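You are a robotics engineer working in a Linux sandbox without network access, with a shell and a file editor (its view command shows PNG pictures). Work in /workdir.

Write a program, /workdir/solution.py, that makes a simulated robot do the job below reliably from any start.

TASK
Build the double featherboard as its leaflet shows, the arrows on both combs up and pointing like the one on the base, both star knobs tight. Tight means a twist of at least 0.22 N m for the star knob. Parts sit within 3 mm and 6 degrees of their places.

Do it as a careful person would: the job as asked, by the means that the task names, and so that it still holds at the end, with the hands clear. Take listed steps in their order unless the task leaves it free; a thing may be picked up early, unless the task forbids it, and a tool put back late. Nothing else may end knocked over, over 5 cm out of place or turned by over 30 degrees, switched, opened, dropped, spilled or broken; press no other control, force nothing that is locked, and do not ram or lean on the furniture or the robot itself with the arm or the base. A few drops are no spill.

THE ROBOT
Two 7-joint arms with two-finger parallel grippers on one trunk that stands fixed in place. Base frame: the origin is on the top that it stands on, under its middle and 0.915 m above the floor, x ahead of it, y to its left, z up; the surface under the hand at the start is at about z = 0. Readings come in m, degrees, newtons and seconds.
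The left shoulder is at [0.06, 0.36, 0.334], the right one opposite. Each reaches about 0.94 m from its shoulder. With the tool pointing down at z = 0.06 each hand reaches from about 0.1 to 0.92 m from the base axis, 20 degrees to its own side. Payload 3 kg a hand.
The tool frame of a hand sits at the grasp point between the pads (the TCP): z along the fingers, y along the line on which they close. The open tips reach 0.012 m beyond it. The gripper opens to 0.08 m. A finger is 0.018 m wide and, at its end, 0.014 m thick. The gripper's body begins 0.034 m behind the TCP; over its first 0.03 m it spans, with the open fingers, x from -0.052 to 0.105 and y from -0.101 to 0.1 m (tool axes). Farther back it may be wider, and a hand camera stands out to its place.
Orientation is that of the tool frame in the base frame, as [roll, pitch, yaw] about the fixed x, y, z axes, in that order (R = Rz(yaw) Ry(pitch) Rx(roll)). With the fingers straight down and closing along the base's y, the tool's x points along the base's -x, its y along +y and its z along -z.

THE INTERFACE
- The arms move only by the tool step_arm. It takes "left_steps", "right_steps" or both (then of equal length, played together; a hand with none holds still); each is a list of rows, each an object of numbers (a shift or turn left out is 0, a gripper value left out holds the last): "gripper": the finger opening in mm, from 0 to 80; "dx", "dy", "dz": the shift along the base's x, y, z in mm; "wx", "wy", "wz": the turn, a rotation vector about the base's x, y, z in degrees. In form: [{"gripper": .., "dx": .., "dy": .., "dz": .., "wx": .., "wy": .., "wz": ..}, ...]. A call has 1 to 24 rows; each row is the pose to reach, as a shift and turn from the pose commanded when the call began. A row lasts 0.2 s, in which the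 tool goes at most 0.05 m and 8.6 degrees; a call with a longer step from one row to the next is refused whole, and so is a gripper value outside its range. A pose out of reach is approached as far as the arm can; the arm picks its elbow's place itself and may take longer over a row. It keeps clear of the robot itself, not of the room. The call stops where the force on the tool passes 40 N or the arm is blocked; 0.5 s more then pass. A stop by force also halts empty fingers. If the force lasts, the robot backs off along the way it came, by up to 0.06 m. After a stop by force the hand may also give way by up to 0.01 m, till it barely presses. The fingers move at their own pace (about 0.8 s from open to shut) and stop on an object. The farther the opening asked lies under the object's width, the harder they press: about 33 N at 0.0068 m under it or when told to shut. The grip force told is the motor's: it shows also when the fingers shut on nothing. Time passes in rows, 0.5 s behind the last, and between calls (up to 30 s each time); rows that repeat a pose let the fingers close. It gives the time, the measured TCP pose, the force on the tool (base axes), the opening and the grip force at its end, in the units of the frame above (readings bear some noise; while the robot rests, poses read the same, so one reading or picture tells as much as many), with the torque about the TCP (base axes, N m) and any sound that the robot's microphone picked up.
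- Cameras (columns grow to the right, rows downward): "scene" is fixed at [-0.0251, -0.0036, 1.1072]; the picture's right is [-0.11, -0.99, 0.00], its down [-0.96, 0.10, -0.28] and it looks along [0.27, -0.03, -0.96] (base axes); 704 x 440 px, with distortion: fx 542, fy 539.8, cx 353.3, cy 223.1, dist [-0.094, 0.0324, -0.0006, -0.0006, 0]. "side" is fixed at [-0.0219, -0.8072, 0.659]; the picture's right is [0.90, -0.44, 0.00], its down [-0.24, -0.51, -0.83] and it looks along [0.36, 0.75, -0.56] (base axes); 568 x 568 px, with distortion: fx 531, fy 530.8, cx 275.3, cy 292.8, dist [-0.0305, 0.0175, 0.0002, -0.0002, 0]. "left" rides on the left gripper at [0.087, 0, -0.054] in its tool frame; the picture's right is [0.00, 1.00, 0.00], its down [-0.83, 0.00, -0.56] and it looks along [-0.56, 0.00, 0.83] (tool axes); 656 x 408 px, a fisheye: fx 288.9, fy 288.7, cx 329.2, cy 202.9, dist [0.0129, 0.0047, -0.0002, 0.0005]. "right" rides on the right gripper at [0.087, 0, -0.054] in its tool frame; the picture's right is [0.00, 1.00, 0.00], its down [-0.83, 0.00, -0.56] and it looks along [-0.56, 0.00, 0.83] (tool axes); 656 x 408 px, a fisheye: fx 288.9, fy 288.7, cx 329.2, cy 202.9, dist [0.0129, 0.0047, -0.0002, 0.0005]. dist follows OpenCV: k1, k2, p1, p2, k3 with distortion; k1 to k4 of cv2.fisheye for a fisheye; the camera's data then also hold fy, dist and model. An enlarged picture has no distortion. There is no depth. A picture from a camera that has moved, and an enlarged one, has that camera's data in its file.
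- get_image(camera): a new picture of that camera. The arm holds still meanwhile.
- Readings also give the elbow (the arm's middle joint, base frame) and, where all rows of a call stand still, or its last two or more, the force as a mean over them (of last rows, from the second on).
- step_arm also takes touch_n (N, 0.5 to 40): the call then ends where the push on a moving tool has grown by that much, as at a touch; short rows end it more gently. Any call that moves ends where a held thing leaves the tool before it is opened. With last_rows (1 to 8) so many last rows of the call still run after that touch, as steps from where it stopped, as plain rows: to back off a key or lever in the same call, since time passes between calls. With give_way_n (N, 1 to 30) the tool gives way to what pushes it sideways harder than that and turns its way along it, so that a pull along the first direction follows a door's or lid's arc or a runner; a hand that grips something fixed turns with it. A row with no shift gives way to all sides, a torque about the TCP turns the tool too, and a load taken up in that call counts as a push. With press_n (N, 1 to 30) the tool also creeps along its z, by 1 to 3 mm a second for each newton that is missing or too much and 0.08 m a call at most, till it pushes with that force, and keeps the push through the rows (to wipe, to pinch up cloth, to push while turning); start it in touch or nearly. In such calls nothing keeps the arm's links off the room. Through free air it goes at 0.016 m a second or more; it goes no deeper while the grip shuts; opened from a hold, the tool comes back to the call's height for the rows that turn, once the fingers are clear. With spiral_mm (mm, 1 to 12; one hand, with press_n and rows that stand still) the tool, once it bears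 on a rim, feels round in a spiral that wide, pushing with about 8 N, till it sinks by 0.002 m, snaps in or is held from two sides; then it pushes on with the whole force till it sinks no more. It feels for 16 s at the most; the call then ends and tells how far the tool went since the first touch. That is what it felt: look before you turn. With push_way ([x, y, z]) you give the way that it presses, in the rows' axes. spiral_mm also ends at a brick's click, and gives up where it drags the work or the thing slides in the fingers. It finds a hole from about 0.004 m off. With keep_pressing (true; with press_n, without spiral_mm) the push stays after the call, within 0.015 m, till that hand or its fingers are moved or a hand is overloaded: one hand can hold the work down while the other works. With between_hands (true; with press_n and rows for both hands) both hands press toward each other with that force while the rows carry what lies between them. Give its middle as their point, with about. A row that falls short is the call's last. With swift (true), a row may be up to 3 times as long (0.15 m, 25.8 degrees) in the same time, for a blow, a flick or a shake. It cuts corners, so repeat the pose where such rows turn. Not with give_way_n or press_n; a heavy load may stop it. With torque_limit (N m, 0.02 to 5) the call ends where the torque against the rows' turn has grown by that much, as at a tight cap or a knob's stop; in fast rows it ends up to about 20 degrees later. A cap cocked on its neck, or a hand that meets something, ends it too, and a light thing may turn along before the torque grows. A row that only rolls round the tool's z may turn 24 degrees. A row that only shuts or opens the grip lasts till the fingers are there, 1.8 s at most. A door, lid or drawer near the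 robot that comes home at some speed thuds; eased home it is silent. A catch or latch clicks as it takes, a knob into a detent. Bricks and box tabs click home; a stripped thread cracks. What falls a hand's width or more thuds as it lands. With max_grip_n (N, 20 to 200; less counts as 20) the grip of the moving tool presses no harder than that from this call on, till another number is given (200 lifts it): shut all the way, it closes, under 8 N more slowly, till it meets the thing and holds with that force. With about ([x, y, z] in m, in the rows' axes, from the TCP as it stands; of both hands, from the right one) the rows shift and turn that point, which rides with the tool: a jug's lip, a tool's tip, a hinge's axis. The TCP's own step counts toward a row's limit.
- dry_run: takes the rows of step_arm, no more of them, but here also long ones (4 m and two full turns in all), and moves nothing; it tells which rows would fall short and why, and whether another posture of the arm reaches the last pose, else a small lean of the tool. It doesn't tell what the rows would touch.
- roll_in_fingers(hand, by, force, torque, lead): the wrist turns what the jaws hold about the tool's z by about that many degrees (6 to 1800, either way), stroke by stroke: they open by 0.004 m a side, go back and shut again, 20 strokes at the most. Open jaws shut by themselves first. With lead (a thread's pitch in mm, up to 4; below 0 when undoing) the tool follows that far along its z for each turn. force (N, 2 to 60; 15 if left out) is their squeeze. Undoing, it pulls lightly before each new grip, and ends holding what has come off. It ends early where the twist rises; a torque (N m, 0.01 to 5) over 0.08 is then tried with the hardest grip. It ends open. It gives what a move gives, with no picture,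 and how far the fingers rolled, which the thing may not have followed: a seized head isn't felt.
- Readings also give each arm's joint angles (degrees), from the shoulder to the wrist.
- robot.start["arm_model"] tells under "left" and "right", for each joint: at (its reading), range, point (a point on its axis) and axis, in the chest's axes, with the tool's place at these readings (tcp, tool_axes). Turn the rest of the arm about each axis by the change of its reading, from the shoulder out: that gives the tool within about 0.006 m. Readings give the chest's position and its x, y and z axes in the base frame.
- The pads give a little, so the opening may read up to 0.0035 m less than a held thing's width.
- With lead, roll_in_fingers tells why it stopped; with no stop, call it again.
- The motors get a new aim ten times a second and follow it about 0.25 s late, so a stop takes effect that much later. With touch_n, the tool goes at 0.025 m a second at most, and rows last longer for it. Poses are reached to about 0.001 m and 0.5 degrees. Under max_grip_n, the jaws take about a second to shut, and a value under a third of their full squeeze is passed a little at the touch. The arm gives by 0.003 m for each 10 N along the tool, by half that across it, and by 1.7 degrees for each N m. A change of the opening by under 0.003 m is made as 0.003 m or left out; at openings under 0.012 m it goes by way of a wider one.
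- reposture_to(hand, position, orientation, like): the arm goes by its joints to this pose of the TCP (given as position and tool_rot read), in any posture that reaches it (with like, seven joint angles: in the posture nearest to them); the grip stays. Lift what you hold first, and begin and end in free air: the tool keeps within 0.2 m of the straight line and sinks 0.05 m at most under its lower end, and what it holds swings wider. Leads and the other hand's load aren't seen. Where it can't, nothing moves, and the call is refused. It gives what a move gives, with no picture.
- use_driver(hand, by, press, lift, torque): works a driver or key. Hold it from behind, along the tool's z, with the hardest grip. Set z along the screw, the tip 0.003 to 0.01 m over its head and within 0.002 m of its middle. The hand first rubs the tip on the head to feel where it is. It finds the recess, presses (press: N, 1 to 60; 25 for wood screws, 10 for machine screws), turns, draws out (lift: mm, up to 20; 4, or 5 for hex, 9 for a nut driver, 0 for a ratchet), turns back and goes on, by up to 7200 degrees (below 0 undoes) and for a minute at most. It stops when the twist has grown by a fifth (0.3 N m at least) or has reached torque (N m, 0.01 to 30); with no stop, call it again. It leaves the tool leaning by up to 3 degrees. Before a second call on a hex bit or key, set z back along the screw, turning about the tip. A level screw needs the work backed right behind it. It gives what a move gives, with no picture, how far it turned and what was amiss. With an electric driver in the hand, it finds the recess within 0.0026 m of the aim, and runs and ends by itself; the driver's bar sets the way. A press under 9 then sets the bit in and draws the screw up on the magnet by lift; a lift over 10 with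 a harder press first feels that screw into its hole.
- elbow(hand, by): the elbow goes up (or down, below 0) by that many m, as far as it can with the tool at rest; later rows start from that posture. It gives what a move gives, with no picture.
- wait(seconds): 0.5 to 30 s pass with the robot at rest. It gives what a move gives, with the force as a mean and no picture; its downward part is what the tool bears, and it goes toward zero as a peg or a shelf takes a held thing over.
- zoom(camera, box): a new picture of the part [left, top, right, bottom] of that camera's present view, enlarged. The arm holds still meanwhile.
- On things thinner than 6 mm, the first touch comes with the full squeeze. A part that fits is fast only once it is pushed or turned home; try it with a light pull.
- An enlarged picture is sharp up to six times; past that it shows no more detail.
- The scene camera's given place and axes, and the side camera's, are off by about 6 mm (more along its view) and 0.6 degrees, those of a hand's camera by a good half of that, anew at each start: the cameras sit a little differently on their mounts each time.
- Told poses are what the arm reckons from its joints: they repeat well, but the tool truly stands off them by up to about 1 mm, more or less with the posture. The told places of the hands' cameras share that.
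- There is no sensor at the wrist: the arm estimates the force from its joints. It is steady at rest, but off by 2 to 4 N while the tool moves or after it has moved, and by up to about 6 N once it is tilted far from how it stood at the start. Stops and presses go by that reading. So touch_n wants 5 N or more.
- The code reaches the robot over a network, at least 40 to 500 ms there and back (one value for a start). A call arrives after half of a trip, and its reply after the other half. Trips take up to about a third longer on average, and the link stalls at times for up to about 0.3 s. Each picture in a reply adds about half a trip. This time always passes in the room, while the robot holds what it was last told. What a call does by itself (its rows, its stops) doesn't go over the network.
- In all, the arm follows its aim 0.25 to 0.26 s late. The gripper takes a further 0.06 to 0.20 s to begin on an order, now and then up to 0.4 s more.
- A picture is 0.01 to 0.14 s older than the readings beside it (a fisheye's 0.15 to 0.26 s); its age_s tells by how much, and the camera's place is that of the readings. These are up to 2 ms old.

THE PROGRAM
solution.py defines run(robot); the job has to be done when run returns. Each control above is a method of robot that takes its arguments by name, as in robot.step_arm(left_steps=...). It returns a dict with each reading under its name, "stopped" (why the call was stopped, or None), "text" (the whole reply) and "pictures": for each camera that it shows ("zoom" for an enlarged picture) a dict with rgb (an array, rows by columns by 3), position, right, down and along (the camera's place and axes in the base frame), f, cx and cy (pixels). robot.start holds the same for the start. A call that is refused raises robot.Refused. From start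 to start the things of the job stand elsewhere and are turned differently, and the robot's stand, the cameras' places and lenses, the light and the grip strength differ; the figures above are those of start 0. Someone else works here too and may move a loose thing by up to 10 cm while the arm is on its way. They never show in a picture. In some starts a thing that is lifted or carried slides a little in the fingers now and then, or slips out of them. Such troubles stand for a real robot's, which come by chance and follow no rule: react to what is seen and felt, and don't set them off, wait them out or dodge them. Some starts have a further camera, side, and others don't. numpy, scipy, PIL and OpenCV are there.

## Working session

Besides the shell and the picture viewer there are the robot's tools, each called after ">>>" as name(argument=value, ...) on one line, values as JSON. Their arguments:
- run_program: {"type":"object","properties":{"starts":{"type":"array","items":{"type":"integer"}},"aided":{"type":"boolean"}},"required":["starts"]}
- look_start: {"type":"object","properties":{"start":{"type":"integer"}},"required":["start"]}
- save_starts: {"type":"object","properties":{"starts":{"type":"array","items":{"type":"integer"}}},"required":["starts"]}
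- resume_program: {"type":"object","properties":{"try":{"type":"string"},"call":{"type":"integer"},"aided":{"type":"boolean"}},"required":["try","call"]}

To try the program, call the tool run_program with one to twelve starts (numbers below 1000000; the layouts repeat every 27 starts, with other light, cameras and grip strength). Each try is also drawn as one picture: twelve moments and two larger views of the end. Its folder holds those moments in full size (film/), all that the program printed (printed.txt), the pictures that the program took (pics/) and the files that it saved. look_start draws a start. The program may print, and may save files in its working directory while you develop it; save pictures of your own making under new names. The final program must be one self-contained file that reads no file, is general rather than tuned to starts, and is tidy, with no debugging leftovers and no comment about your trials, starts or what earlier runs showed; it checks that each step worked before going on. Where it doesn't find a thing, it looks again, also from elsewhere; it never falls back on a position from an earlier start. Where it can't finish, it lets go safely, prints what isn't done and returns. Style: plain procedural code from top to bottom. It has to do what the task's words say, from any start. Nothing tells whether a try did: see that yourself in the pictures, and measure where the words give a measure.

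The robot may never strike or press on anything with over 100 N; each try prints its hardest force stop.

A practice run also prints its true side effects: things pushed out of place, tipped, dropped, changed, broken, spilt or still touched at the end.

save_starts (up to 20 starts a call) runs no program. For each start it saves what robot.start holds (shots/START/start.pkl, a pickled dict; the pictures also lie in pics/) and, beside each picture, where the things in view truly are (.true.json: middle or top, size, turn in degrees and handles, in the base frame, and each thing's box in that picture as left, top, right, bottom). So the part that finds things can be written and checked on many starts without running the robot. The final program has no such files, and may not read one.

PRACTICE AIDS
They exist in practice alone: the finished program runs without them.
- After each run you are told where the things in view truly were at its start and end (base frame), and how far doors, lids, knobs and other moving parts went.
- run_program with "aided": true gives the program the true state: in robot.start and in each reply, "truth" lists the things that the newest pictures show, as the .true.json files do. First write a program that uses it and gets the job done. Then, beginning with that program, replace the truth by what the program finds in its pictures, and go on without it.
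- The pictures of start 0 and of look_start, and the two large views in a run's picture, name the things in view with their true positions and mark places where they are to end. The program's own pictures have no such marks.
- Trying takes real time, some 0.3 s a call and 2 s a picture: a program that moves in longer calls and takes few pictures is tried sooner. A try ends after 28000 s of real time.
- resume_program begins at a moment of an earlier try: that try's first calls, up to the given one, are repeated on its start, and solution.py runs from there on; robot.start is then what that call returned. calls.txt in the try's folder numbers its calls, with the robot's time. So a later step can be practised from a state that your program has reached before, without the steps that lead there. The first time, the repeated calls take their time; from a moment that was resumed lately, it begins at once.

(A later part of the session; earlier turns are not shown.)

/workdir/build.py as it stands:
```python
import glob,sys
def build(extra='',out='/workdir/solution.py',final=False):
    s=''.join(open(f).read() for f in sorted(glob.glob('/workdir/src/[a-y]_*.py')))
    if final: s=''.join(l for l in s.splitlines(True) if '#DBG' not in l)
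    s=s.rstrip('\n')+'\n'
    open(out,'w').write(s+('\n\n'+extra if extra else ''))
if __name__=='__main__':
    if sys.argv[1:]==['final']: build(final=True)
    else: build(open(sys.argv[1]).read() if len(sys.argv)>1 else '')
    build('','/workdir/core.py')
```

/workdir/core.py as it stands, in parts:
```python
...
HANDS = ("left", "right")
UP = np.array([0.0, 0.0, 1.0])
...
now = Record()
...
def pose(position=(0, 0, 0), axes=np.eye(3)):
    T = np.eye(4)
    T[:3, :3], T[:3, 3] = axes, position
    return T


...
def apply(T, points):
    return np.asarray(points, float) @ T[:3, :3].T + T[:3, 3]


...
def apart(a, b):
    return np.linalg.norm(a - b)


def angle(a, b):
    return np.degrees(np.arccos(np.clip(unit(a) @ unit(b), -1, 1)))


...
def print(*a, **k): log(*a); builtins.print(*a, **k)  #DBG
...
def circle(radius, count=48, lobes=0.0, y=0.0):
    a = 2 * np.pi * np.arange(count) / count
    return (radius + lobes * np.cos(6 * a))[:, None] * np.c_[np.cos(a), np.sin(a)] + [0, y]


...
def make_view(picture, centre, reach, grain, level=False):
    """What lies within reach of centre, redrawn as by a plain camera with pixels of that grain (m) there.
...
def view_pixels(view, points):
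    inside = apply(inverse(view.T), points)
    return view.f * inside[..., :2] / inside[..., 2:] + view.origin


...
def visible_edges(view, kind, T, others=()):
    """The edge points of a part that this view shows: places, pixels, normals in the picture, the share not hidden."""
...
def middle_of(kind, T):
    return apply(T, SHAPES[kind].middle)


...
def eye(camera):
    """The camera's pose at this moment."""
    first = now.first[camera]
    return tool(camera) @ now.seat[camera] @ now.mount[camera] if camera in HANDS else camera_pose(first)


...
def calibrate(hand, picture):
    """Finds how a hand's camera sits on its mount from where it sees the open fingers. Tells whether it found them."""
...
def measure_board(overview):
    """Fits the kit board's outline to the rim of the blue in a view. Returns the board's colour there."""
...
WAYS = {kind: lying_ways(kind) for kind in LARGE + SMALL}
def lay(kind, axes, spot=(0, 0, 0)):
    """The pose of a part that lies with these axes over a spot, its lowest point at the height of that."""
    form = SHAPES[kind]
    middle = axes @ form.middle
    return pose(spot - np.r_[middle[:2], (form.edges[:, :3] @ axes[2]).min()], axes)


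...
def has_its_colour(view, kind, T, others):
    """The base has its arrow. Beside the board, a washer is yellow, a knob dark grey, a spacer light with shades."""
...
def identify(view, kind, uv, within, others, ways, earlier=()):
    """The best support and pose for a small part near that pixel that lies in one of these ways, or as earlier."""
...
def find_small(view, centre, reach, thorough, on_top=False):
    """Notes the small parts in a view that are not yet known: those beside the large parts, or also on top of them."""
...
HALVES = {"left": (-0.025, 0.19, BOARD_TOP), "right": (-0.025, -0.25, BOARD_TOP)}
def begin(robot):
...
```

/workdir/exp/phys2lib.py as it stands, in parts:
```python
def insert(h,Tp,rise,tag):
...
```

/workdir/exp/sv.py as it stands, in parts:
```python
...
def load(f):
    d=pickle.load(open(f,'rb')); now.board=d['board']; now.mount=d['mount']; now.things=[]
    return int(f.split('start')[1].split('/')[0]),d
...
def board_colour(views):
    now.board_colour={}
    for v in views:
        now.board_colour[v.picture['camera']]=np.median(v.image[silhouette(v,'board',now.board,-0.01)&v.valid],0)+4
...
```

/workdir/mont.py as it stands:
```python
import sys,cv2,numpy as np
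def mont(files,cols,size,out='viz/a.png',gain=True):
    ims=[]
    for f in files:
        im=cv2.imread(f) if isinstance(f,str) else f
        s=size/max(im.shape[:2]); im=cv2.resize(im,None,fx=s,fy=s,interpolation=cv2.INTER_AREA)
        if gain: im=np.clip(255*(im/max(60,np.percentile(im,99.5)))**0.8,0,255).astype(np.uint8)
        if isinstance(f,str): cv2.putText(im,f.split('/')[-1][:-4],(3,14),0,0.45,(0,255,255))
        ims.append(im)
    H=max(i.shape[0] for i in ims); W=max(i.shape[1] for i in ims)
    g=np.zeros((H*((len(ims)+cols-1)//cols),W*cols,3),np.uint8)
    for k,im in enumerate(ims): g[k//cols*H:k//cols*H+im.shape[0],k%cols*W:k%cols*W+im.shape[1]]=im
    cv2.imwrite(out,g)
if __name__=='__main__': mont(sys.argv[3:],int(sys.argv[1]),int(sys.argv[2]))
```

```bash
cd /workdir; cat src/c_shapes.py; python3 - <<'E'
import json,glob,numpy as np
# zoom pictures that look at the spacer in the gutter
P=np.array([0.529,-0.276,0.015])
for f in sorted(glob.glob('runs/052_start239/pics/*zoom.json'),key=lambda s:int(s.split('/')[-1].split('_')[0])):
    d=json.load(open(f))
    v=P-np.array(d['position']); x,y,z=[v@np.array(d[k]) for k in('right','down','along')]
    u=d['f']*x/z+d['cx']; w=d['f']*y/z+d['cy']
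    if z>0 and 20<u<2*d['cx']-20 and 20<w<2*d['cy']-20: print(f.split('/')[-1], round(np.linalg.norm(v),3), round(u),round(w), round(d['cx']),round(d['cy']), round(d['f']), np.round(d['position'],2))
E
```

```text
# ---------------------------------------------------------------- the parts
# A shape is a table of edge points: place, direction, the normals of the two faces that meet
# there, and whether the edge is sharp (a smooth one shows only on the outline). Sizes in mm.

def edge_rows(a, b, normal_1, normal_2, sharp, spacing):
    count = max(1, round(np.linalg.norm(b - a) / spacing))
    places = a + (b - a) * ((np.arange(count) + 0.5) / count)[:, None]
    return np.c_[places / 1000, np.tile(np.r_[unit(b - a), normal_1, normal_2, sharp], (count, 1))]


def loft(rings, spacing, sharp_rings=None):
    """Edges of a solid given by anticlockwise polygons (z, corners), from the bottom up."""
    rings = [np.c_[corners, np.full(len(corners), z)] for z, corners in rings]
    sides = [unit(np.cross(np.roll(low, -1, 0) - low, high - low)) for low, high in zip(rings, rings[1:])]
    faces = [np.tile(-UP, (len(rings[0]), 1))] + sides + [np.tile(UP, (len(rings[0]), 1))]
    rows = []
    for k, ring in enumerate(rings):
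        for i in range(len(ring)):
            sharp = sharp_rings is None or k in sharp_rings
            rows.append(edge_rows(ring[i], ring[(i + 1) % len(ring)], faces[k][i], faces[k + 1][i], sharp, spacing))
            if k < len(sides):
                corner = sides[k][i - 1] @ sides[k][i] < 0.6
                rows.append(edge_rows(ring[i], rings[k + 1][i], sides[k][i - 1], sides[k][i], corner, spacing))
    return np.vstack(rows)


def marking(corners, z, facing, spacing):
    """Edges of a figure on a flat face: a printed arrow, or the rim of a hole."""
    ring = np.c_[corners, np.full(len(corners), z)]
    pairs = zip(ring, np.roll(ring, -1, 0))
    return np.vstack([edge_rows(a, b, facing * UP, facing * UP, True, spacing) for a, b in pairs])


def circle(radius, count=48, lobes=0.0, y=0.0):
    a = 2 * np.pi * np.arange(count) / count
    return (radius + lobes * np.cos(6 * a))[:, None] * np.c_[np.cos(a), np.sin(a)] + [0, y]


def rectangle(x0, x1, y0, y1):
    return np.array([[x0, y0], [x1, y0], [x1, y1], [x0, y1]], float)


def arrow(x, length, head=17.5, width=7.0, shaft=2.0):
    tail, neck = length / 2, head - length / 2
    corners = [[-shaft, tail], [-shaft, neck], [-width, neck], [0, -tail], [width, neck], [shaft, neck], [shaft, tail]]
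    return np.array(corners) + [x, 0]


def mm_block(x0, x1, y0, y1, z0, z1):
    low, high = np.array([x0, y0, z0]) / 1000, np.array([x1, y1, z1]) / 1000
    return block((low + high) / 2, high - low)


def shape(edges, middle, slabs=(), rounds=(), blocks=None, balls=()):
    """Slabs and rounds (y, radius, lobes, z0, z1) hide edges; the arms avoid the blocks; balls cover it when held."""
    edges, middle = np.vstack(edges), np.array(middle) / 1000
    return Record(edges=edges, middle=middle, radius=np.linalg.norm(edges[:, :3] - middle, axis=1).max(),
                  slabs=slabs, rounds=np.array(rounds, float) / 1000, blocks=blocks or slabs,
                  balls=np.array(balls, float) / 1000)


# In m: where the studs stand and end, and how thick the parts are.
STUD_Y, STUD_TOP = 0.045, 0.079
PLATE, COMB, SPACER, WASHER = 0.016, 0.014, 0.020, 0.002
BASE_ARROW = marking(arrow(-43.1, 46.3, 17.7, 7.15, 2.05), 16, 1, 1.5)


def base_shape():
    """Its origin lies on the board midway between the studs; its arrow points along -y."""
    edges = [loft([(0, rectangle(-60, 14, -84.3, 84.3)), (15, rectangle(-60, 14, -84.3, 84.3)),
                   (16, rectangle(-59, 13, -83.3, 83.3))], 3, sharp_rings=[]), BASE_ARROW]
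    edges += [loft([(16, circle(3.95, 24, y=y)), (76.9, circle(3.95, 24, y=y)), (78.8, circle(2.5, 24, y=y))], 2, [])
              for y in (-45, 45)]
    plate = mm_block(-60, 14, -84.3, 84.3, 0, 16)
    return shape(edges, [-23, 0, 16], [plate], [[y, 4, 0, 0, 78] for y in (-45, 45)],
                 [plate] + [mm_block(-4, 4, y - 4, y + 4, 0, 79) for y in (-45, 45)])


def comb_shape():
    """Its origin lies on the plain face midway between the slots; feathers along +x, arrow along -y."""
    outline = np.array([[-13.5, -75], [13.5, -75], [13.5, -61.5], [42.5, -76.5], [42.5, 60], [13.5, 75], [-13.5, 75]])
    edges = [loft([(0, outline), (14, outline)], 3)]
    edges += [marking(rectangle(-8, 8, y - 4.6, y + 4.6), z, facing, 1.5)
              for y in (-45, 45) for z, facing in ((0, -1), (14, 1))]
    edges.append(marking(arrow(0.4, 46.2), 14, 1, 1.5))
    balls = [[x, y, 7, 9] for x in (-5, 14.5, 34) for y in np.linspace(-68, 68, 7)]
    return shape(edges, [14.5, 0, 7], [mm_block(-13.5, 13.5, -75, 75, 0, 14), mm_block(13.5, 42.5, -62, 60, 0, 14)],
                 blocks=[mm_block(-13.5, 42.5, -76.5, 75, 0, 14)], balls=balls)


def ring_shape(radius, bore, height):
    edges = [loft([(0, circle(radius)), (height, circle(radius))], 1.5),
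             marking(circle(bore, 24), 0, -1, 1.5), marking(circle(bore, 24), height, 1, 1.5)]
    return shape(edges, [0, 0, height / 2], rounds=[[0, radius, 0, 0, height]],
                 blocks=[mm_block(-radius, radius, -radius, radius, 0, height)], balls=[[0, 0, height / 2, radius]])


def knob_shape():
    """Its origin lies at the mouth of its thread; one lobe points along +x."""
    rim, inset = circle(17.9, 72, 2.15), circle(16.0, 72, 2.1)
    edges = [loft([(12, inset), (13.2, rim), (21.9, rim), (24, inset)], 1.5, [0, 3]),
             loft([(0, circle(9.6)), (12, circle(9.6))], 1.5, [0]), marking(circle(4.0, 24), 0, -1, 1.5)]
    return shape(edges, [0, 0, 12], rounds=[[0, 9.6, 0, 0, 12], [0, 17.6, 2.15, 13, 23]],
                 blocks=[mm_block(-19, 19, -19, 19, 0, 24)], balls=[[0, 0, 15, 19]])


def board_shape():
    outline = rectangle(-155, 155, -380, 380)
    return shape([loft([(0, outline), (12, outline)], 5)], [0, 0, 12], [mm_block(-155, 155, -380, 380, 0, 12)])


def pads_shape():
    """The edges of the dark finger pads, fully open, as the hand's camera sees them. Its origin is the TCP."""
    lines = np.array([[[8.7, 42, 10.7], [8.7, 48.5, 10.7]], [[8.7, 49.8, 9], [8.7, 49.9, -3]],
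                      [[7, 48.7, -4.7], [-6.5, 48.7, -4.7]], [[-8.6, 48, -4.7], [-8.6, 42, -4.7]]])
    facing = unit([1, 0, -1])
    edges = [edge_rows(a * [1, s, 1], b * [1, s, 1], facing, facing, True, 0.6) for a, b in lines for s in (-1, 1)]
    return shape(edges, [0, 0, 0])


SHAPES = {"base": base_shape(), "comb": comb_shape(), "spacer": ring_shape(11, 4.5, 20),
          "washer": ring_shape(12, 4.4, 2), "knob": knob_shape(), "board": board_shape(), "pads": pads_shape()}

008_zoom.json 0.675 50 820 771 709 747 [0.33 0.19 0.46]
019_zoom.json 0.488 555 871 591 764 753 [ 0.33 -0.25  0.46]
020_zoom.json 0.488 539 496 583 365 922 [ 0.33 -0.25  0.46]
022_zoom.json 0.488 35 496 79 365 924 [ 0.33 -0.25  0.46]
023_zoom.json 0.488 36 872 72 765 757 [ 0.33 -0.25  0.46]
092_zoom.json 0.419 796 797 586 735 706 [ 0.39 -0.4   0.39]
093_zoom.json 0.419 832 432 575 356 862 [ 0.39 -0.4   0.39]
127_zoom.json 0.379 540 592 586 737 711 [ 0.5  -0.25  0.39]
128_zoom.json 0.379 520 175 575 352 862 [ 0.5  -0.25  0.39]
130_zoom.json 0.379 33 178 88 355 865 [ 0.5  -0.25  0.39]
131_zoom.json 0.379 35 593 81 740 717 [ 0.5  -0.25  0.39]
138_zoom.json 0.673 40 821 764 720 751 [0.34 0.19 0.46]
150_zoom.json 0.488 554 869 594 762 751 [ 0.33 -0.25  0.46]
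151_zoom.json 0.488 537 492 586 361 921 [ 0.33 -0.25  0.46]
152_zoom.json 0.488 34 494 83 363 919 [ 0.33 -0.25  0.46]
153_zoom.json 0.488 35 874 76 765 759 [ 0.33 -0.25  0.46]
159_zoom.json 0.6 166 1126 588 741 715 [0.16 0.   0.4 ]
181_zoom.json 0.498 966 931 588 744 720 [ 0.31 -0.5   0.4 ]
182_zoom.json 0.498 1035 583 576 356 874 [ 0.31 -0.5   0.4 ]
215_zoom.json 0.399 389 648 658 647 609 [ 0.3  -0.35  0.33]
234_zoom.json 0.525 494 854 463 602 608 [0.3  0.07 0.33]
235_zoom.json 0.525 683 809 646 509 723 [0.3  0.07 0.33]
238_zoom.json 0.525 454 971 421 709 632 [0.3  0.07 0.33]
250_zoom.json 0.398 994 489 654 505 742 [ 0.3  -0.21  0.33]
254_zoom.json 0.398 730 698 434 713 645 [ 0.3  -0.21  0.33]
264_zoom.json 0.741 301 1136 421 709 632 [0.3  0.35 0.33]
295_zoom.json 0.673 34 819 764 714 755 [0.34 0.19 0.46]
312_zoom.json 0.488 553 874 590 763 758 [ 0.34 -0.25  0.46]
313_zoom.json 0.488 534 492 579 357 924 [ 0.34 -0.25  0.46]
314_zoom.json 0.488 31 496 76 361 922 [ 0.34 -0.25  0.46]
315_zoom.json 0.488 36 874 72 763 757 [ 0.34 -0.25  0.46]
320_zoom.json 0.6 165 1130 588 743 720 [0.16 0.   0.4 ]
340_zoom.json 0.498 965 931 588 745 720 [ 0.31 -0.5   0.4 ]
342_zoom.json 0.498 1035 585 578 360 874 [ 0.31 -0.5   0.4 ]
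373_zoom.json 0.4 386 648 654 649 614 [ 0.3  -0.35  0.33]
391_zoom.json 0.525 493 854 463 603 608 [0.3  0.07 0.33]
392_zoom.json 0.525 681 811 646 513 722 [0.3  0.07 0.33]
395_zoom.json 0.525 451 973 420 710 635 [0.3  0.07 0.33]
406_zoom.json 0.398 995 489 654 502 743 [ 0.3  -0.21  0.33]
409_zoom.json 0.398 727 700 430 711 646 [ 0.3  -0.21  0.33]
429_zoom.json 0.45 396 924 586 739 711 [ 0.31 -0.16  0.39]
430_zoom.json 0.45 344 583 575 358 867 [ 0.31 -0.16  0.39]
445_zoom.json 0.674 47 819 766 722 746 [0.34 0.19 0.46]
455_zoom.json 0.488 553 869 591 762 753 [ 0.34 -0.25  0.46]
456_zoom.json 0.488 536 492 583 361 922 [ 0.34 -0.25  0.46]
457_zoom.json 0.488 34 493 81 362 918 [ 0.34 -0.25  0.46]
458_zoom.json 0.488 34 874 73 766 762 [ 0.34 -0.25  0.46]
464_zoom.json 0.6 163 1132 588 744 720 [0.16 0.   0.4 ]
483_zoom.json 0.498 967 932 588 743 720 [ 0.31 -0.5   0.4 ]
484_zoom.json 0.498 1036 582 576 352 874 [ 0.31 -0.5   0.4 ]
516_zoom.json 0.399 387 648 658 648 613 [ 0.3  -0.35  0.33]
533_zoom.json 0.525 494 855 463 602 608 [0.3  0.07 0.33]
534_zoom.json 0.525 683 811 646 509 723 [0.3  0.07 0.33]
537_zoom.json 0.525 453 974 420 709 635 [0.3  0.07 0.33]
551_zoom.json 0.398 996 487 654 504 742 [ 0.3  -0.21  0.33]
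554_zoom.json 0.398 731 699 434 713 645 [ 0.3  -0.21  0.33]
578_zoom.json 0.453 362 918 583 739 713 [ 0.32 -0.15  0.39]
579_zoom.json 0.453 308 575 575 358 867 [ 0.32 -0.15  0.39]
595_zoom.json 0.674 37 823 765 720 760 [0.34 0.19 0.46]
605_zoom.json 0.488 555 872 594 763 756 [ 0.33 -0.25  0.46]
606_zoom.json 0.488 536 491 583 359 915 [ 0.33 -0.25  0.46]
607_zoom.json 0.488 35 495 83 363 919 [ 0.33 -0.25  0.46]
608_zoom.json 0.488 37 873 76 764 759 [ 0.33 -0.25  0.46]
611_zoom.json 0.187 349 383 333 686 1195 [ 0.46 -0.28  0.19]
629_zoom.json 0.474 250 591 478 478 223 [0.22 0.04 0.18]
643_zoom.json 0.481 187 587 518 432 334 [0.22 0.05 0.2 ]
647_zoom.json 0.174 342 349 337 388 1114 [ 0.44 -0.27  0.16]
653_zoom.json 0.379 590 544 588 712 661 [ 0.43 -0.28  0.38]
654_zoom.json 0.379 577 145 574 376 911 [ 0.43 -0.28  0.38]
655_zoom.json 0.379 90 145 87 378 919 [ 0.43 -0.28  0.38]
656_zoom.json 0.379 77 544 75 712 665 [ 0.43 -0.28  0.38]
660_zoom.json 0.187 347 389 333 686 1195 [ 0.46 -0.28  0.19]
665_zoom.json 0.172 319 361 318 395 1046 [ 0.44 -0.28  0.16]
672_zoom.json 0.379 591 545 587 714 666 [ 0.43 -0.28  0.38]
673_zoom.json 0.379 577 146 572 378 918 [ 0.43 -0.28  0.38]
674_zoom.json 0.379 90 145 85 378 918 [ 0.43 -0.28  0.38]
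675_zoom.json 0.379 78 544 75 712 665 [ 0.43 -0.28  0.38]
678_zoom.json 0.188 345 386 331 689 1204 [ 0.46 -0.28  0.19]
685_zoom.json 0.673 37 824 764 720 751 [0.34 0.19 0.46]
699_zoom.json 0.488 554 873 594 766 756 [ 0.33 -0.25  0.46]
700_zoom.json 0.488 537 495 585 365 921 [ 0.33 -0.25  0.46]
701_zoom.json 0.488 34 497 82 367 919 [ 0.33 -0.25  0.46]
702_zoom.json 0.488 36 874 76 766 759 [ 0.33 -0.25  0.46]
707_zoom.json 0.6 171 1126 588 742 715 [0.16 0.   0.4 ]
727_zoom.json 0.498 967 930 588 742 720 [ 0.31 -0.5   0.4 ]
728_zoom.json 0.498 1040 580 577 350 879 [ 0.31 -0.5   0.4 ]
759_zoom.json 0.4 387 647 656 648 615 [ 0.3  -0.35  0.33]
776_zoom.json 0.525 496 854 466 603 608 [0.3  0.07 0.33]
777_zoom.json 0.525 684 810 648 512 719 [0.3  0.07 0.33]
780_zoom.json 0.525 453 970 421 709 632 [0.3  0.07 0.33]
791_zoom.json 0.398 995 490 654 505 742 [ 0.3  -0.21  0.33]
794_zoom.json 0.399 728 699 430 713 646 [ 0.3  -0.21  0.33]
812_zoom.json 0.52 373 1073 575 734 699 [ 0.2  -0.14  0.39]
829_zoom.json 0.673 43 822 766 720 748 [0.34 0.19 0.46]
839_zoom.json 0.488 554 875 590 763 758 [ 0.34 -0.25  0.46]
840_zoom.json 0.488 535 492 579 357 924 [ 0.34 -0.25  0.46]
841_zoom.json 0.488 32 496 76 361 922 [ 0.34 -0.25  0.46]
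842_zoom.json 0.488 36 874 72 763 757 [ 0.34 -0.25  0.46]
847_zoom.json 0.599 161 1130 588 744 720 [0.16 0.   0.4 ]
871_zoom.json 0.498 962 928 585 742 716 [ 0.31 -0.5   0.4 ]
872_zoom.json 0.498 1035 583 575 356 874 [ 0.31 -0.5   0.4 ]
903_zoom.json 0.4 389 648 658 649 614 [ 0.3  -0.35  0.33]
919_zoom.json 0.524 497 855 466 602 608 [0.3  0.07 0.33]
920_zoom.json 0.524 685 813 648 510 726 [0.3  0.07 0.33]
923_zoom.json 0.524 453 971 421 708 632 [0.3  0.07 0.33]
935_zoom.json 0.398 996 490 654 505 742 [ 0.3  -0.21  0.33]
938_zoom.json 0.398 729 699 430 713 646 [ 0.3  -0.21  0.33]
950_zoom.json 0.519 372 1074 579 734 697 [ 0.2  -0.14  0.39]
967_zoom.json 0.673 35 826 762 721 754 [0.34 0.19 0.46]
977_zoom.json 0.488 556 870 594 762 751 [ 0.34 -0.25  0.46]
978_zoom.json 0.488 536 490 583 359 915 [ 0.34 -0.25  0.46]
979_zoom.json 0.488 34 495 81 362 918 [ 0.34 -0.25  0.46]
981_zoom.json 0.488 37 873 76 764 759 [ 0.34 -0.25  0.46]
990_zoom.json 0.6 161 1118 578 739 707 [0.16 0.   0.4 ]
1008_zoom.json 0.497 965 932 588 743 720 [ 0.31 -0.5   0.4 ]
1009_zoom.json 0.497 1036 581 578 352 874 [ 0.31 -0.5   0.4 ]
1040_zoom.json 0.399 388 647 656 648 612 [ 0.3  -0.35  0.33]
1056_zoom.json 0.524 494 852 464 601 605 [0.3  0.07 0.33]
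1057_zoom.json 0.524 681 810 646 512 717 [0.3  0.07 0.33]
1060_zoom.json 0.524 452 971 421 709 632 [0.3  0.07 0.33]
1071_zoom.json 0.398 995 490 654 505 742 [ 0.3  -0.21  0.33]
1074_zoom.json 0.398 728 699 430 713 646 [ 0.3  -0.21  0.33]
1084_zoom.json 0.74 298 1140 420 709 635 [0.3  0.35 0.33]
```

```bash
cd /workdir; P=runs/052_start239/pics; python3 mont.py 3 520 $P/127_zoom.png $P/611_zoom.png $P/647_zoom.png $P/660_zoom.png $P/665_zoom.png $P/150_zoom.png; cat $P/611_zoom.json; ls $P | awk -F_ '$1>605 && $1<690' | grep png | tr '\n' ' '
```

```text
{"position": [0.462, -0.2781, 0.1898], "right": [-0.0024, 1.0, -0.0026], "down": [0.8169, 0.0035, 0.5767], "along": [0.5767, -0.0008, -0.8169], "f": 1194.7, "cx": 333.4, "cy": 686.2, "age_s": 0.23}606_zoom.png 607_zoom.png 608_zoom.png 611_zoom.png 616_zoom.png 629_zoom.png 630_zoom.png 643_zoom.png 644_zoom.png 647_zoom.png 652_right.png 653_zoom.png 654_zoom.png 655_zoom.png 656_zoom.png 660_zoom.png 665_zoom.png 671_right.png 672_zoom.png 673_zoom.png 674_zoom.png 675_zoom.png 678_zoom.png 683_left.png 684_zoom.png 685_zoom.png 686_zoom.png 687_zoom.png 688_zoom.png 689_zoom.png 
```

View /workdir/viz/a.png

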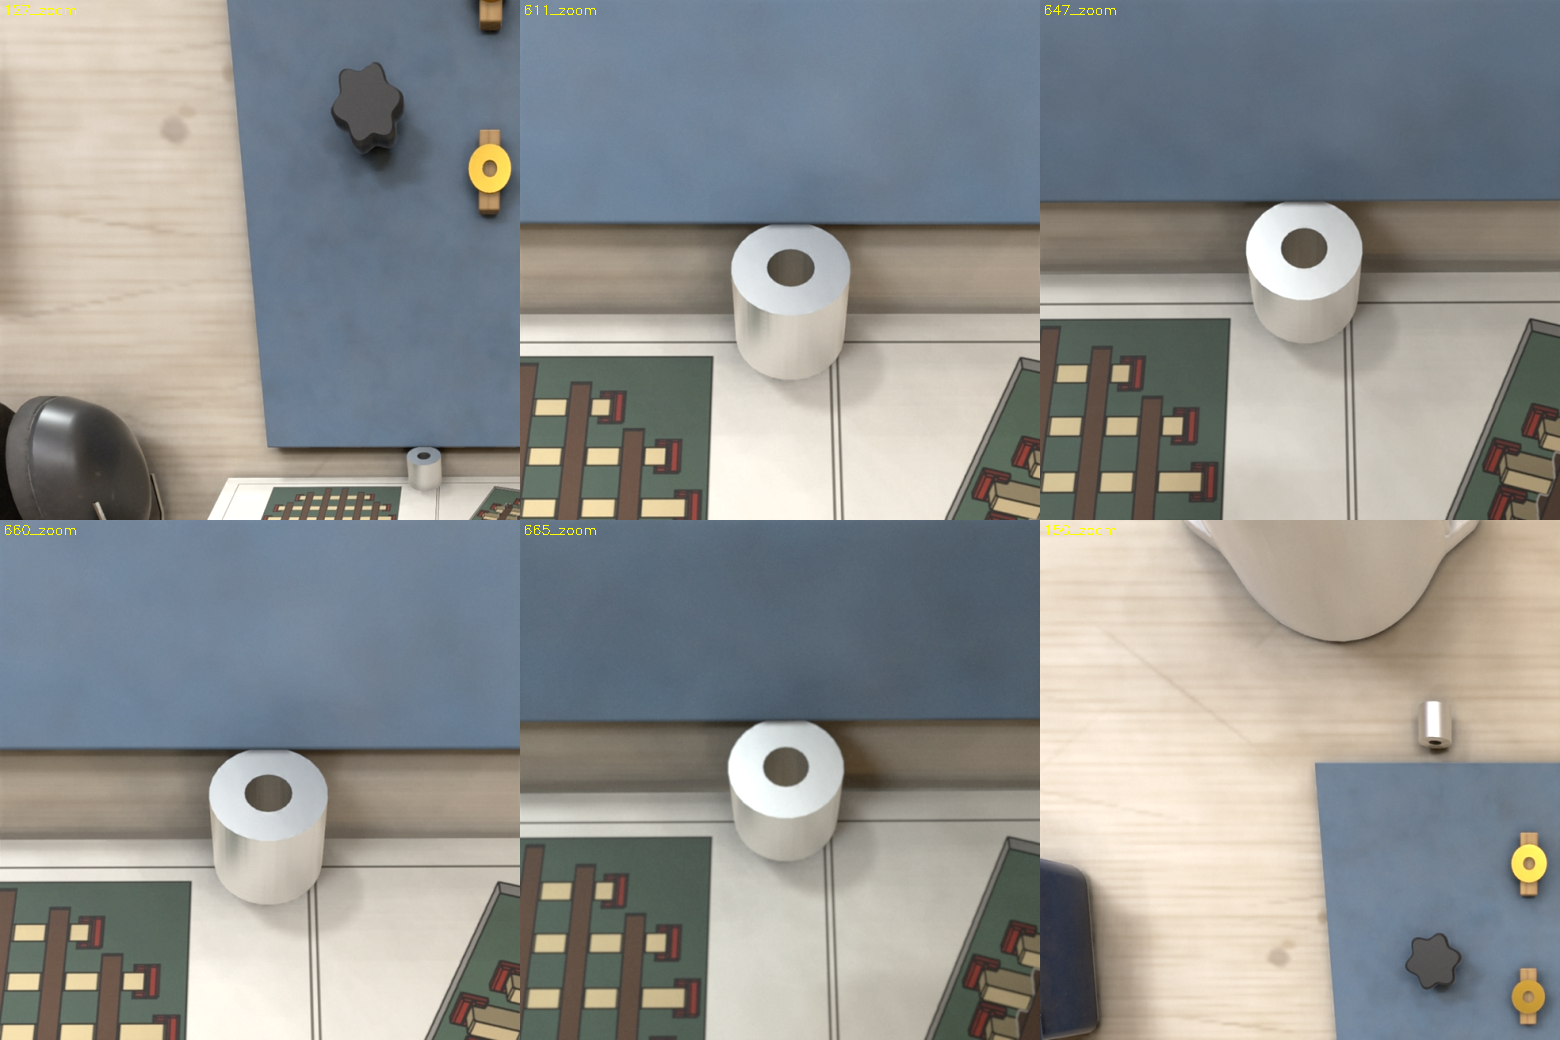

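```bash
cd /workdir; python3 - <<'E'
import json,glob,numpy as np
for s in sorted(glob.glob('shots/*'),key=lambda s:int(s.split('/')[1])):
    th={}
    for f in glob.glob(s+'/pics/*.true.json'):
        d=json.load(open(f))
        for t in d.get('things',d): th[t['name']]=t
    b=th['blue kit board']; a=np.radians(b['yaw']+90); R=np.array([[np.cos(a),-np.sin(a)],[np.sin(a),np.cos(a)]])
    out=[]
    for n in ('trivet leaflet','featherboard leaflet'):
        t=th.get(n)
        if not t: continue
        c=R.T@(np.array(t['centre'][:2])-b['centre'][:2]); dy=np.radians(t['yaw']-b['yaw'])
        out.append(f"{n[:4]} foot x {c[0]-t['size'][1]/2:.4f} y {c[1]:.3f} dyaw {t['yaw']-b['yaw']:.0f} size {t['size']}")
    print(s,b['centre'],b['yaw'],' | '.join(out))
E
cat exp/p1.py | head -60
```

```text
shots/0 [0.36, 0.0, 0.01] -90.0 triv foot x 0.1745 y -0.200 dyaw 0 size [0.42, 0.193, 0.265] | feat foot x 0.1815 y 0.240 dyaw -1 size [0.42, 0.193, 0.265]
shots/1 [0.36, 0.0, 0.01] -90.0 triv foot x 0.1745 y -0.200 dyaw 0 size [0.42, 0.193, 0.265] | feat foot x 0.1745 y 0.240 dyaw 0 size [0.42, 0.193, 0.265]
shots/2 [0.36, 0.0, 0.01] -90.0 triv foot x 0.1745 y -0.200 dyaw 0 size [0.42, 0.193, 0.265] | feat foot x 0.1745 y 0.240 dyaw 0 size [0.42, 0.193, 0.265]
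import sys; sys.path.insert(0,'/workdir')
from core import *
import core
from lib import *
import time
np.set_printoptions(precision=3,suppress=True,linewidth=160)
def world(i):
    st=load_start(i); now.reply=st; now.random=np.random.default_rng(0); now.held=dict.fromkeys(HANDS); now.fitted={}; now.misses=[]; now.failed_grasps=[]; now.things=[]; now.seat={h:pose([0.087,0,-0.054]) for h in HANDS}
    b=true_board(i); now.board=pose([b[0],b[1],0]); add_thing('base',pose([b[0]-0.05,b[1],0.012]),1)
    add_thing('comb',pose([b[0]-0.075-0.0145,b[1]+0.234,0.02]),1); add_thing('comb',pose([b[0]+0.055+0.0145,b[1]+0.234,0.034],turn([0,1,0],180)),1)
    for p in true_parts(i):
        k=p['kind']
        if k in SMALL:
            t=p['tilt'] if p['tilt']>8 else 0
            if t in (0,180): R=turn(UP,p['yaw']+90)@turn([0,1,0],t)
            else: R=turn(UP,p['yaw']+(0 if k=='spacer' else KY))@turn([0,1,0],t)@turn(UP,30)
            z=0.02 if k=='washer' else (0.012 if p['centre'][2]>0.02 else 0)
            add_thing(k,lay(k,R,np.r_[p['centre'][:2],z]),1)
KY=90
if __name__=='__main__':
  for i in range(int(sys.argv[1]),27,2):
    world(i); out=[]; t0=time.time()
    for n,place in enumerate(PLACES):
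        for rnd in range(4):
            th=lying(place.kind)[0]; t=time.time()
            try: pl=plan_picking(th,place)
            except Trouble as e: out.append('FAIL '+str(e)); forget(th); break
            lean=angle(pl.at[:3,2],-UP)
            out.append(f"{place.kind[0]}:{pl.hand[0]}{pl.sequel.__name__[5]} l{lean:.0f} g{pl.grip.cost:.0f} c{pl.cost:.0f} {time.time()-t:.1f}s")
            forget(th)
            if pl.sequel is plan_setting_down:
                for rest in RESTS[th.kind]:
                    sd=plan_setting_down(pl.hand,pl.grip,rest,pl.posture)
                    if sd: break
                R=right_way_up(th.kind,sd.T)[:3,:3]
                if rest==0: R=upright(R)
                add_thing(th.kind,lay(th.kind,R,np.r_[middle_of(th.kind,sd.T)[:2],0.012]),2)
            else: break
        now.fitted[place.name]=Record(kind=place.kind,spot=place.spot,T=pose(place.spot))
    print(i,round(time.time()-t0),' | '.join(out),flush=True)Traceback (most recent call last):
  File "<stdin>", line 7, in <module>
KeyError: 'blue kit board'
```

```bash
cd /workdir; python3 - <<'E'
import json,glob,numpy as np
for s in sorted(glob.glob('shots/*'),key=lambda s:int(s.split('/')[1])):
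    th={}
    for f in glob.glob(s+'/pics/*.true.json'):
        d=json.load(open(f))
        for t in d.get('things',d): th[t['name']]=t
    b=[t for n,t in th.items() if 'kit board' in n]
    if not b: print(s,'none',list(th)[:20]); continue
    b=b[0]; a=np.radians(b['yaw']+90); R=np.array([[np.cos(a),-np.sin(a)],[np.sin(a),np.cos(a)]])
    out=[]
    for n in ('trivet leaflet','featherboard leaflet'):
        t=th.get(n)
        if not t: continue
        c=R.T@(np.array(t['centre'][:2])-b['centre'][:2]); dy=np.radians(t['yaw']-b['yaw'])
        out.append(f"{n[:4]} foot {c[0]-t['size'][1]/2:.4f} y {c[1]:.3f} dyaw {t['yaw']-b['yaw']:.0f}")
    print(s[6:],b['centre'][:2],b['yaw'],' | '.join(out))
E

```

```text
0 [0.36, 0.0] -90.0 triv foot 0.1745 y -0.200 dyaw 0 | feat foot 0.1815 y 0.240 dyaw -1
1 [0.36, 0.0] -90.0 triv foot 0.1745 y -0.200 dyaw 0 | feat foot 0.1745 y 0.240 dyaw 0
2 [0.36, 0.0] -90.0 triv foot 0.1745 y -0.200 dyaw 0 | feat foot 0.1745 y 0.240 dyaw 0
shots/3 none ['maple featherboard comb', 'aluminium spacer', 'brass washer', 'star knob', 'ear defenders', 'fixings box latch', 'hinge', 'trivet leaflet', 'featherboard leaflet', 'dowel box lid', 'fixings box lid', 'dowel box']
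4 [0.31, 0.1] -90.0 triv foot 0.1745 y -0.200 dyaw 0 | feat foot 0.1775 y 0.240 dyaw -1
shots/5 none ['maple featherboard comb', 'aluminium spacer', 'brass washer', 'star knob', 'ear defenders', 'fixings box latch', 'trivet leaflet', 'featherboard leaflet', 'steel bench weight', 'dowel box lid', 'hinge', 'dowel box']
6 [0.36, 0.0] -90.0 triv foot 0.1745 y -0.200 dyaw 0 | feat foot 0.1745 y 0.245 dyaw 1
7 [0.36, 0.1] -90.0 triv foot 0.1745 y -0.200 dyaw 0 | feat foot 0.1815 y 0.261 dyaw -1
8 [0.36, 0.05] -90.0 triv foot 0.1745 y -0.200 dyaw 0 | feat foot 0.1745 y 0.240 dyaw 0
9 [0.31, 0.1] -90.0 triv foot 0.1745 y -0.200 dyaw 0 | feat foot 0.1745 y 0.240 dyaw 0
10 [0.36, 0.15] -90.0 triv foot 0.1745 y -0.200 dyaw 0 | feat foot 0.1845 y 0.268 dyaw 0
11 [0.31, 0.0] -90.0 triv foot 0.1745 y -0.200 dyaw 0 | feat foot 0.1805 y 0.238 dyaw 1
12 [0.36, 0.1] -90.0 triv foot 0.1745 y -0.200 dyaw 0 | feat foot 0.1775 y 0.240 dyaw 0
13 [0.31, -0.05] -90.0 triv foot 0.1745 y -0.200 dyaw 0 | feat foot 0.1815 y 0.268 dyaw 1
14 [0.36, 0.05] -90.0 triv foot 0.1745 y -0.200 dyaw 0 | feat foot 0.1745 y 0.240 dyaw 0
15 [0.36, 0.1] -90.0 triv foot 0.1745 y -0.200 dyaw 0 | feat foot 0.1785 y 0.241 dyaw -1
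16 [0.36, 0.1] -90.0 triv foot 0.1745 y -0.200 dyaw 0 | feat foot 0.1805 y 0.288 dyaw -1
17 [0.36, 0.05] -90.0 triv foot 0.1745 y -0.200 dyaw 0 | feat foot 0.1745 y 0.240 dyaw 0
18 [0.31, 0.0] -90.0 triv foot 0.1745 y -0.200 dyaw 0 | feat foot 0.1745 y 0.240 dyaw 0
19 [0.31, 0.05] -90.0 triv foot 0.1745 y -0.200 dyaw 0 | feat foot 0.1815 y 0.241 dyaw -1
20 [0.31, 0.1] -90.0 triv foot 0.1745 y -0.200 dyaw 0 | feat foot 0.1755 y 0.253 dyaw 0
21 [0.31, 0.1] -90.0 triv foot 0.1745 y -0.200 dyaw 0 | feat foot 0.1765 y 0.246 dyaw 2
22 [0.36, 0.0] -90.0 triv foot 0.1745 y -0.200 dyaw 0 | feat foot 0.1765 y 0.237 dyaw 1
23 [0.36, 0.0] -90.0 triv foot 0.1745 y -0.200 dyaw 0 | feat foot 0.1735 y 0.249 dyaw 0
24 [0.36, 0.0] -90.0 triv foot 0.1745 y -0.200 dyaw 0 | feat foot 0.1745 y 0.240 dyaw 0
shots/25 none ['maple featherboard comb', 'aluminium spacer', 'brass washer', 'star knob', 'trivet leaflet', 'ear defenders', 'featherboard leaflet', 'fixings box latch', 'hinge', 'steel bench weight', 'dowel box lid']
26 [0.36, 0.0] -90.0 triv foot 0.1745 y -0.200 dyaw 0 | feat foot 0.1745 y 0.240 dyaw 0
128 [0.31, 0.1] -90.0 triv foot 0.1745 y -0.200 dyaw 0 | feat foot 0.1755 y 0.253 dyaw 0
```

>>> save_starts(starts=[239])

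```text
shots/239: start.pkl, pics/000_scene.true.json, pics/000_right.true.json, pics/000_left.true.json, pics/000_side.true.json
```

```bash
cd /workdir; export OMP_NUM_THREADS=1 OPENBLAS_NUM_THREADS=1; python3 build.py >/dev/null; cat > exp/g1.py <<'E'
import sys,json,pickle; sys.path.insert(0,'/workdir')
import core
from core import *
from PIL import Image
np.set_printoptions(precision=4,suppress=True,linewidth=200)
core.dbg=lambda *a:None; core.draw=lambda *a:None
st=pickle.load(open('/workdir/shots/239/start.pkl','rb'))
begin(Record(start=st))
print({h:calibrate(h,now.first[h]) for h in HANDS})
now.board=pose([0.36,0,0])
P='/workdir/runs/052_start239/pics/'
def pic(n,cam='right'):
    d=json.load(open(P+n+'.json')); d['rgb']=np.array(Image.open(P+n+'.png').convert('RGB')); d['camera']=cam; d['hiders']=[]; return d
import glob
f=[x for x in sorted(glob.glob(P+'*_right.png'))][1]
ov=make_view(pic(f.split('/')[-1][:-4]),apply(now.board,HALVES['right']),0.32,0.002,level=True)
now.board_colour['right']=measure_board(ov); print(now.board[:3,3])
def show(view,items):
    im=np.clip(255*(view.image/np.percentile(view.image,99.5))**0.8,0,255).astype(np.uint8)[:,:,::-1].copy()
    for kind,T in items:
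        for u in visible_edges(view,kind,T,())[1]: cv2.circle(im,tuple(u.round().astype(int)),1,(0,0,255),-1)
    return im
true=np.array([0.529,-0.276,0.015])
if __name__=='__main__':
  ims=[]
  for n in ('611_zoom','647_zoom','660_zoom','665_zoom'):
    p=pic(n); dist=apart(np.array(p['position']),true)
    view=make_view(p,true,0.045,max(0.045/280,dist/800))
    for th in (0,1):
        m,T=identify(view,'spacer',view_pixels(view,true),0.018,[],WAYS['spacer'][th],earlier=[lay('spacer',np.eye(3),true*[1,1,0])])
        print(n,th,round(m,2),middle_of('spacer',T),round(angle(T[:3,2],UP)),has_its_colour(view,'spacer',T,[]))
        ims.append(cv2.resize(show(view,[('spacer',T)]),(380,380)))
  cv2.imwrite('/workdir/viz/a.png',np.vstack([np.hstack(ims[0::2]),np.hstack(ims[1::2])]))
  for n,tile,reach in (('127_zoom',None,0.19),('150_zoom',None,0.22),('151_zoom',None,0.22),('215_zoom',None,0.17),('654_zoom',None,0.19),('673_zoom',None,0.19)):
    for th in (0,1):
        now.things=[]
        c=np.array([0.5,-0.27,0.012]); view=make_view(pic(n),c,reach/2+0.04,0.0005,level=True)
        find_small(view,c,0.05,th)
        print(n,th,[(t.kind,middle_of(t.kind,t.T),round(angle(t.T[:3,2],UP)),round(t.merit,2)) for t in now.things])
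E
python3 exp/g1.py
```

```text
{'left': True, 'right': True}
[ 0.3602 -0.001  -0.    ]
611_zoom 0 0.42 [ 0.5225 -0.2764  0.0228] 90 True
611_zoom 1 0.85 [ 0.5287 -0.2762  0.015 ] 60 True
647_zoom 0 0.2 [ 0.5212 -0.2767  0.0229] 90 True
647_zoom 1 0.88 [ 0.5286 -0.2765  0.0151] 60 True
660_zoom 0 0.42 [ 0.5226 -0.2763  0.0228] 90 True
660_zoom 1 0.85 [ 0.5288 -0.2763  0.0151] 60 True
665_zoom 0 0.27 [ 0.5178 -0.2726  0.0229] 89 True
665_zoom 1 0.63 [ 0.521  -0.2727  0.0228] 59 True
127_zoom 0 [('spacer', array([ 0.5259, -0.2774,  0.011 ]), 93, np.float64(0.35))]
127_zoom 1 [('spacer', array([ 0.5288, -0.2773,  0.0146]), 60, np.float64(0.79))]
150_zoom 0 []
150_zoom 1 []
151_zoom 0 []
151_zoom 1 [('spacer', array([ 0.5294, -0.278 ,  0.0145]), 60, np.float64(0.75))]
215_zoom 0 []
215_zoom 1 [('spacer', array([ 0.5304, -0.2773,  0.0144]), 61, np.float64(0.72))]
654_zoom 0 []
654_zoom 1 [('spacer', array([ 0.5291, -0.2771,  0.0144]), 60, np.float64(0.68))]
673_zoom 0 [('spacer', array([ 0.5235, -0.2768,  0.023 ]), 90, np.float64(0.34))]
673_zoom 1 [('spacer', array([ 0.5291, -0.277 ,  0.0144]), 60, np.float64(0.7))]
```

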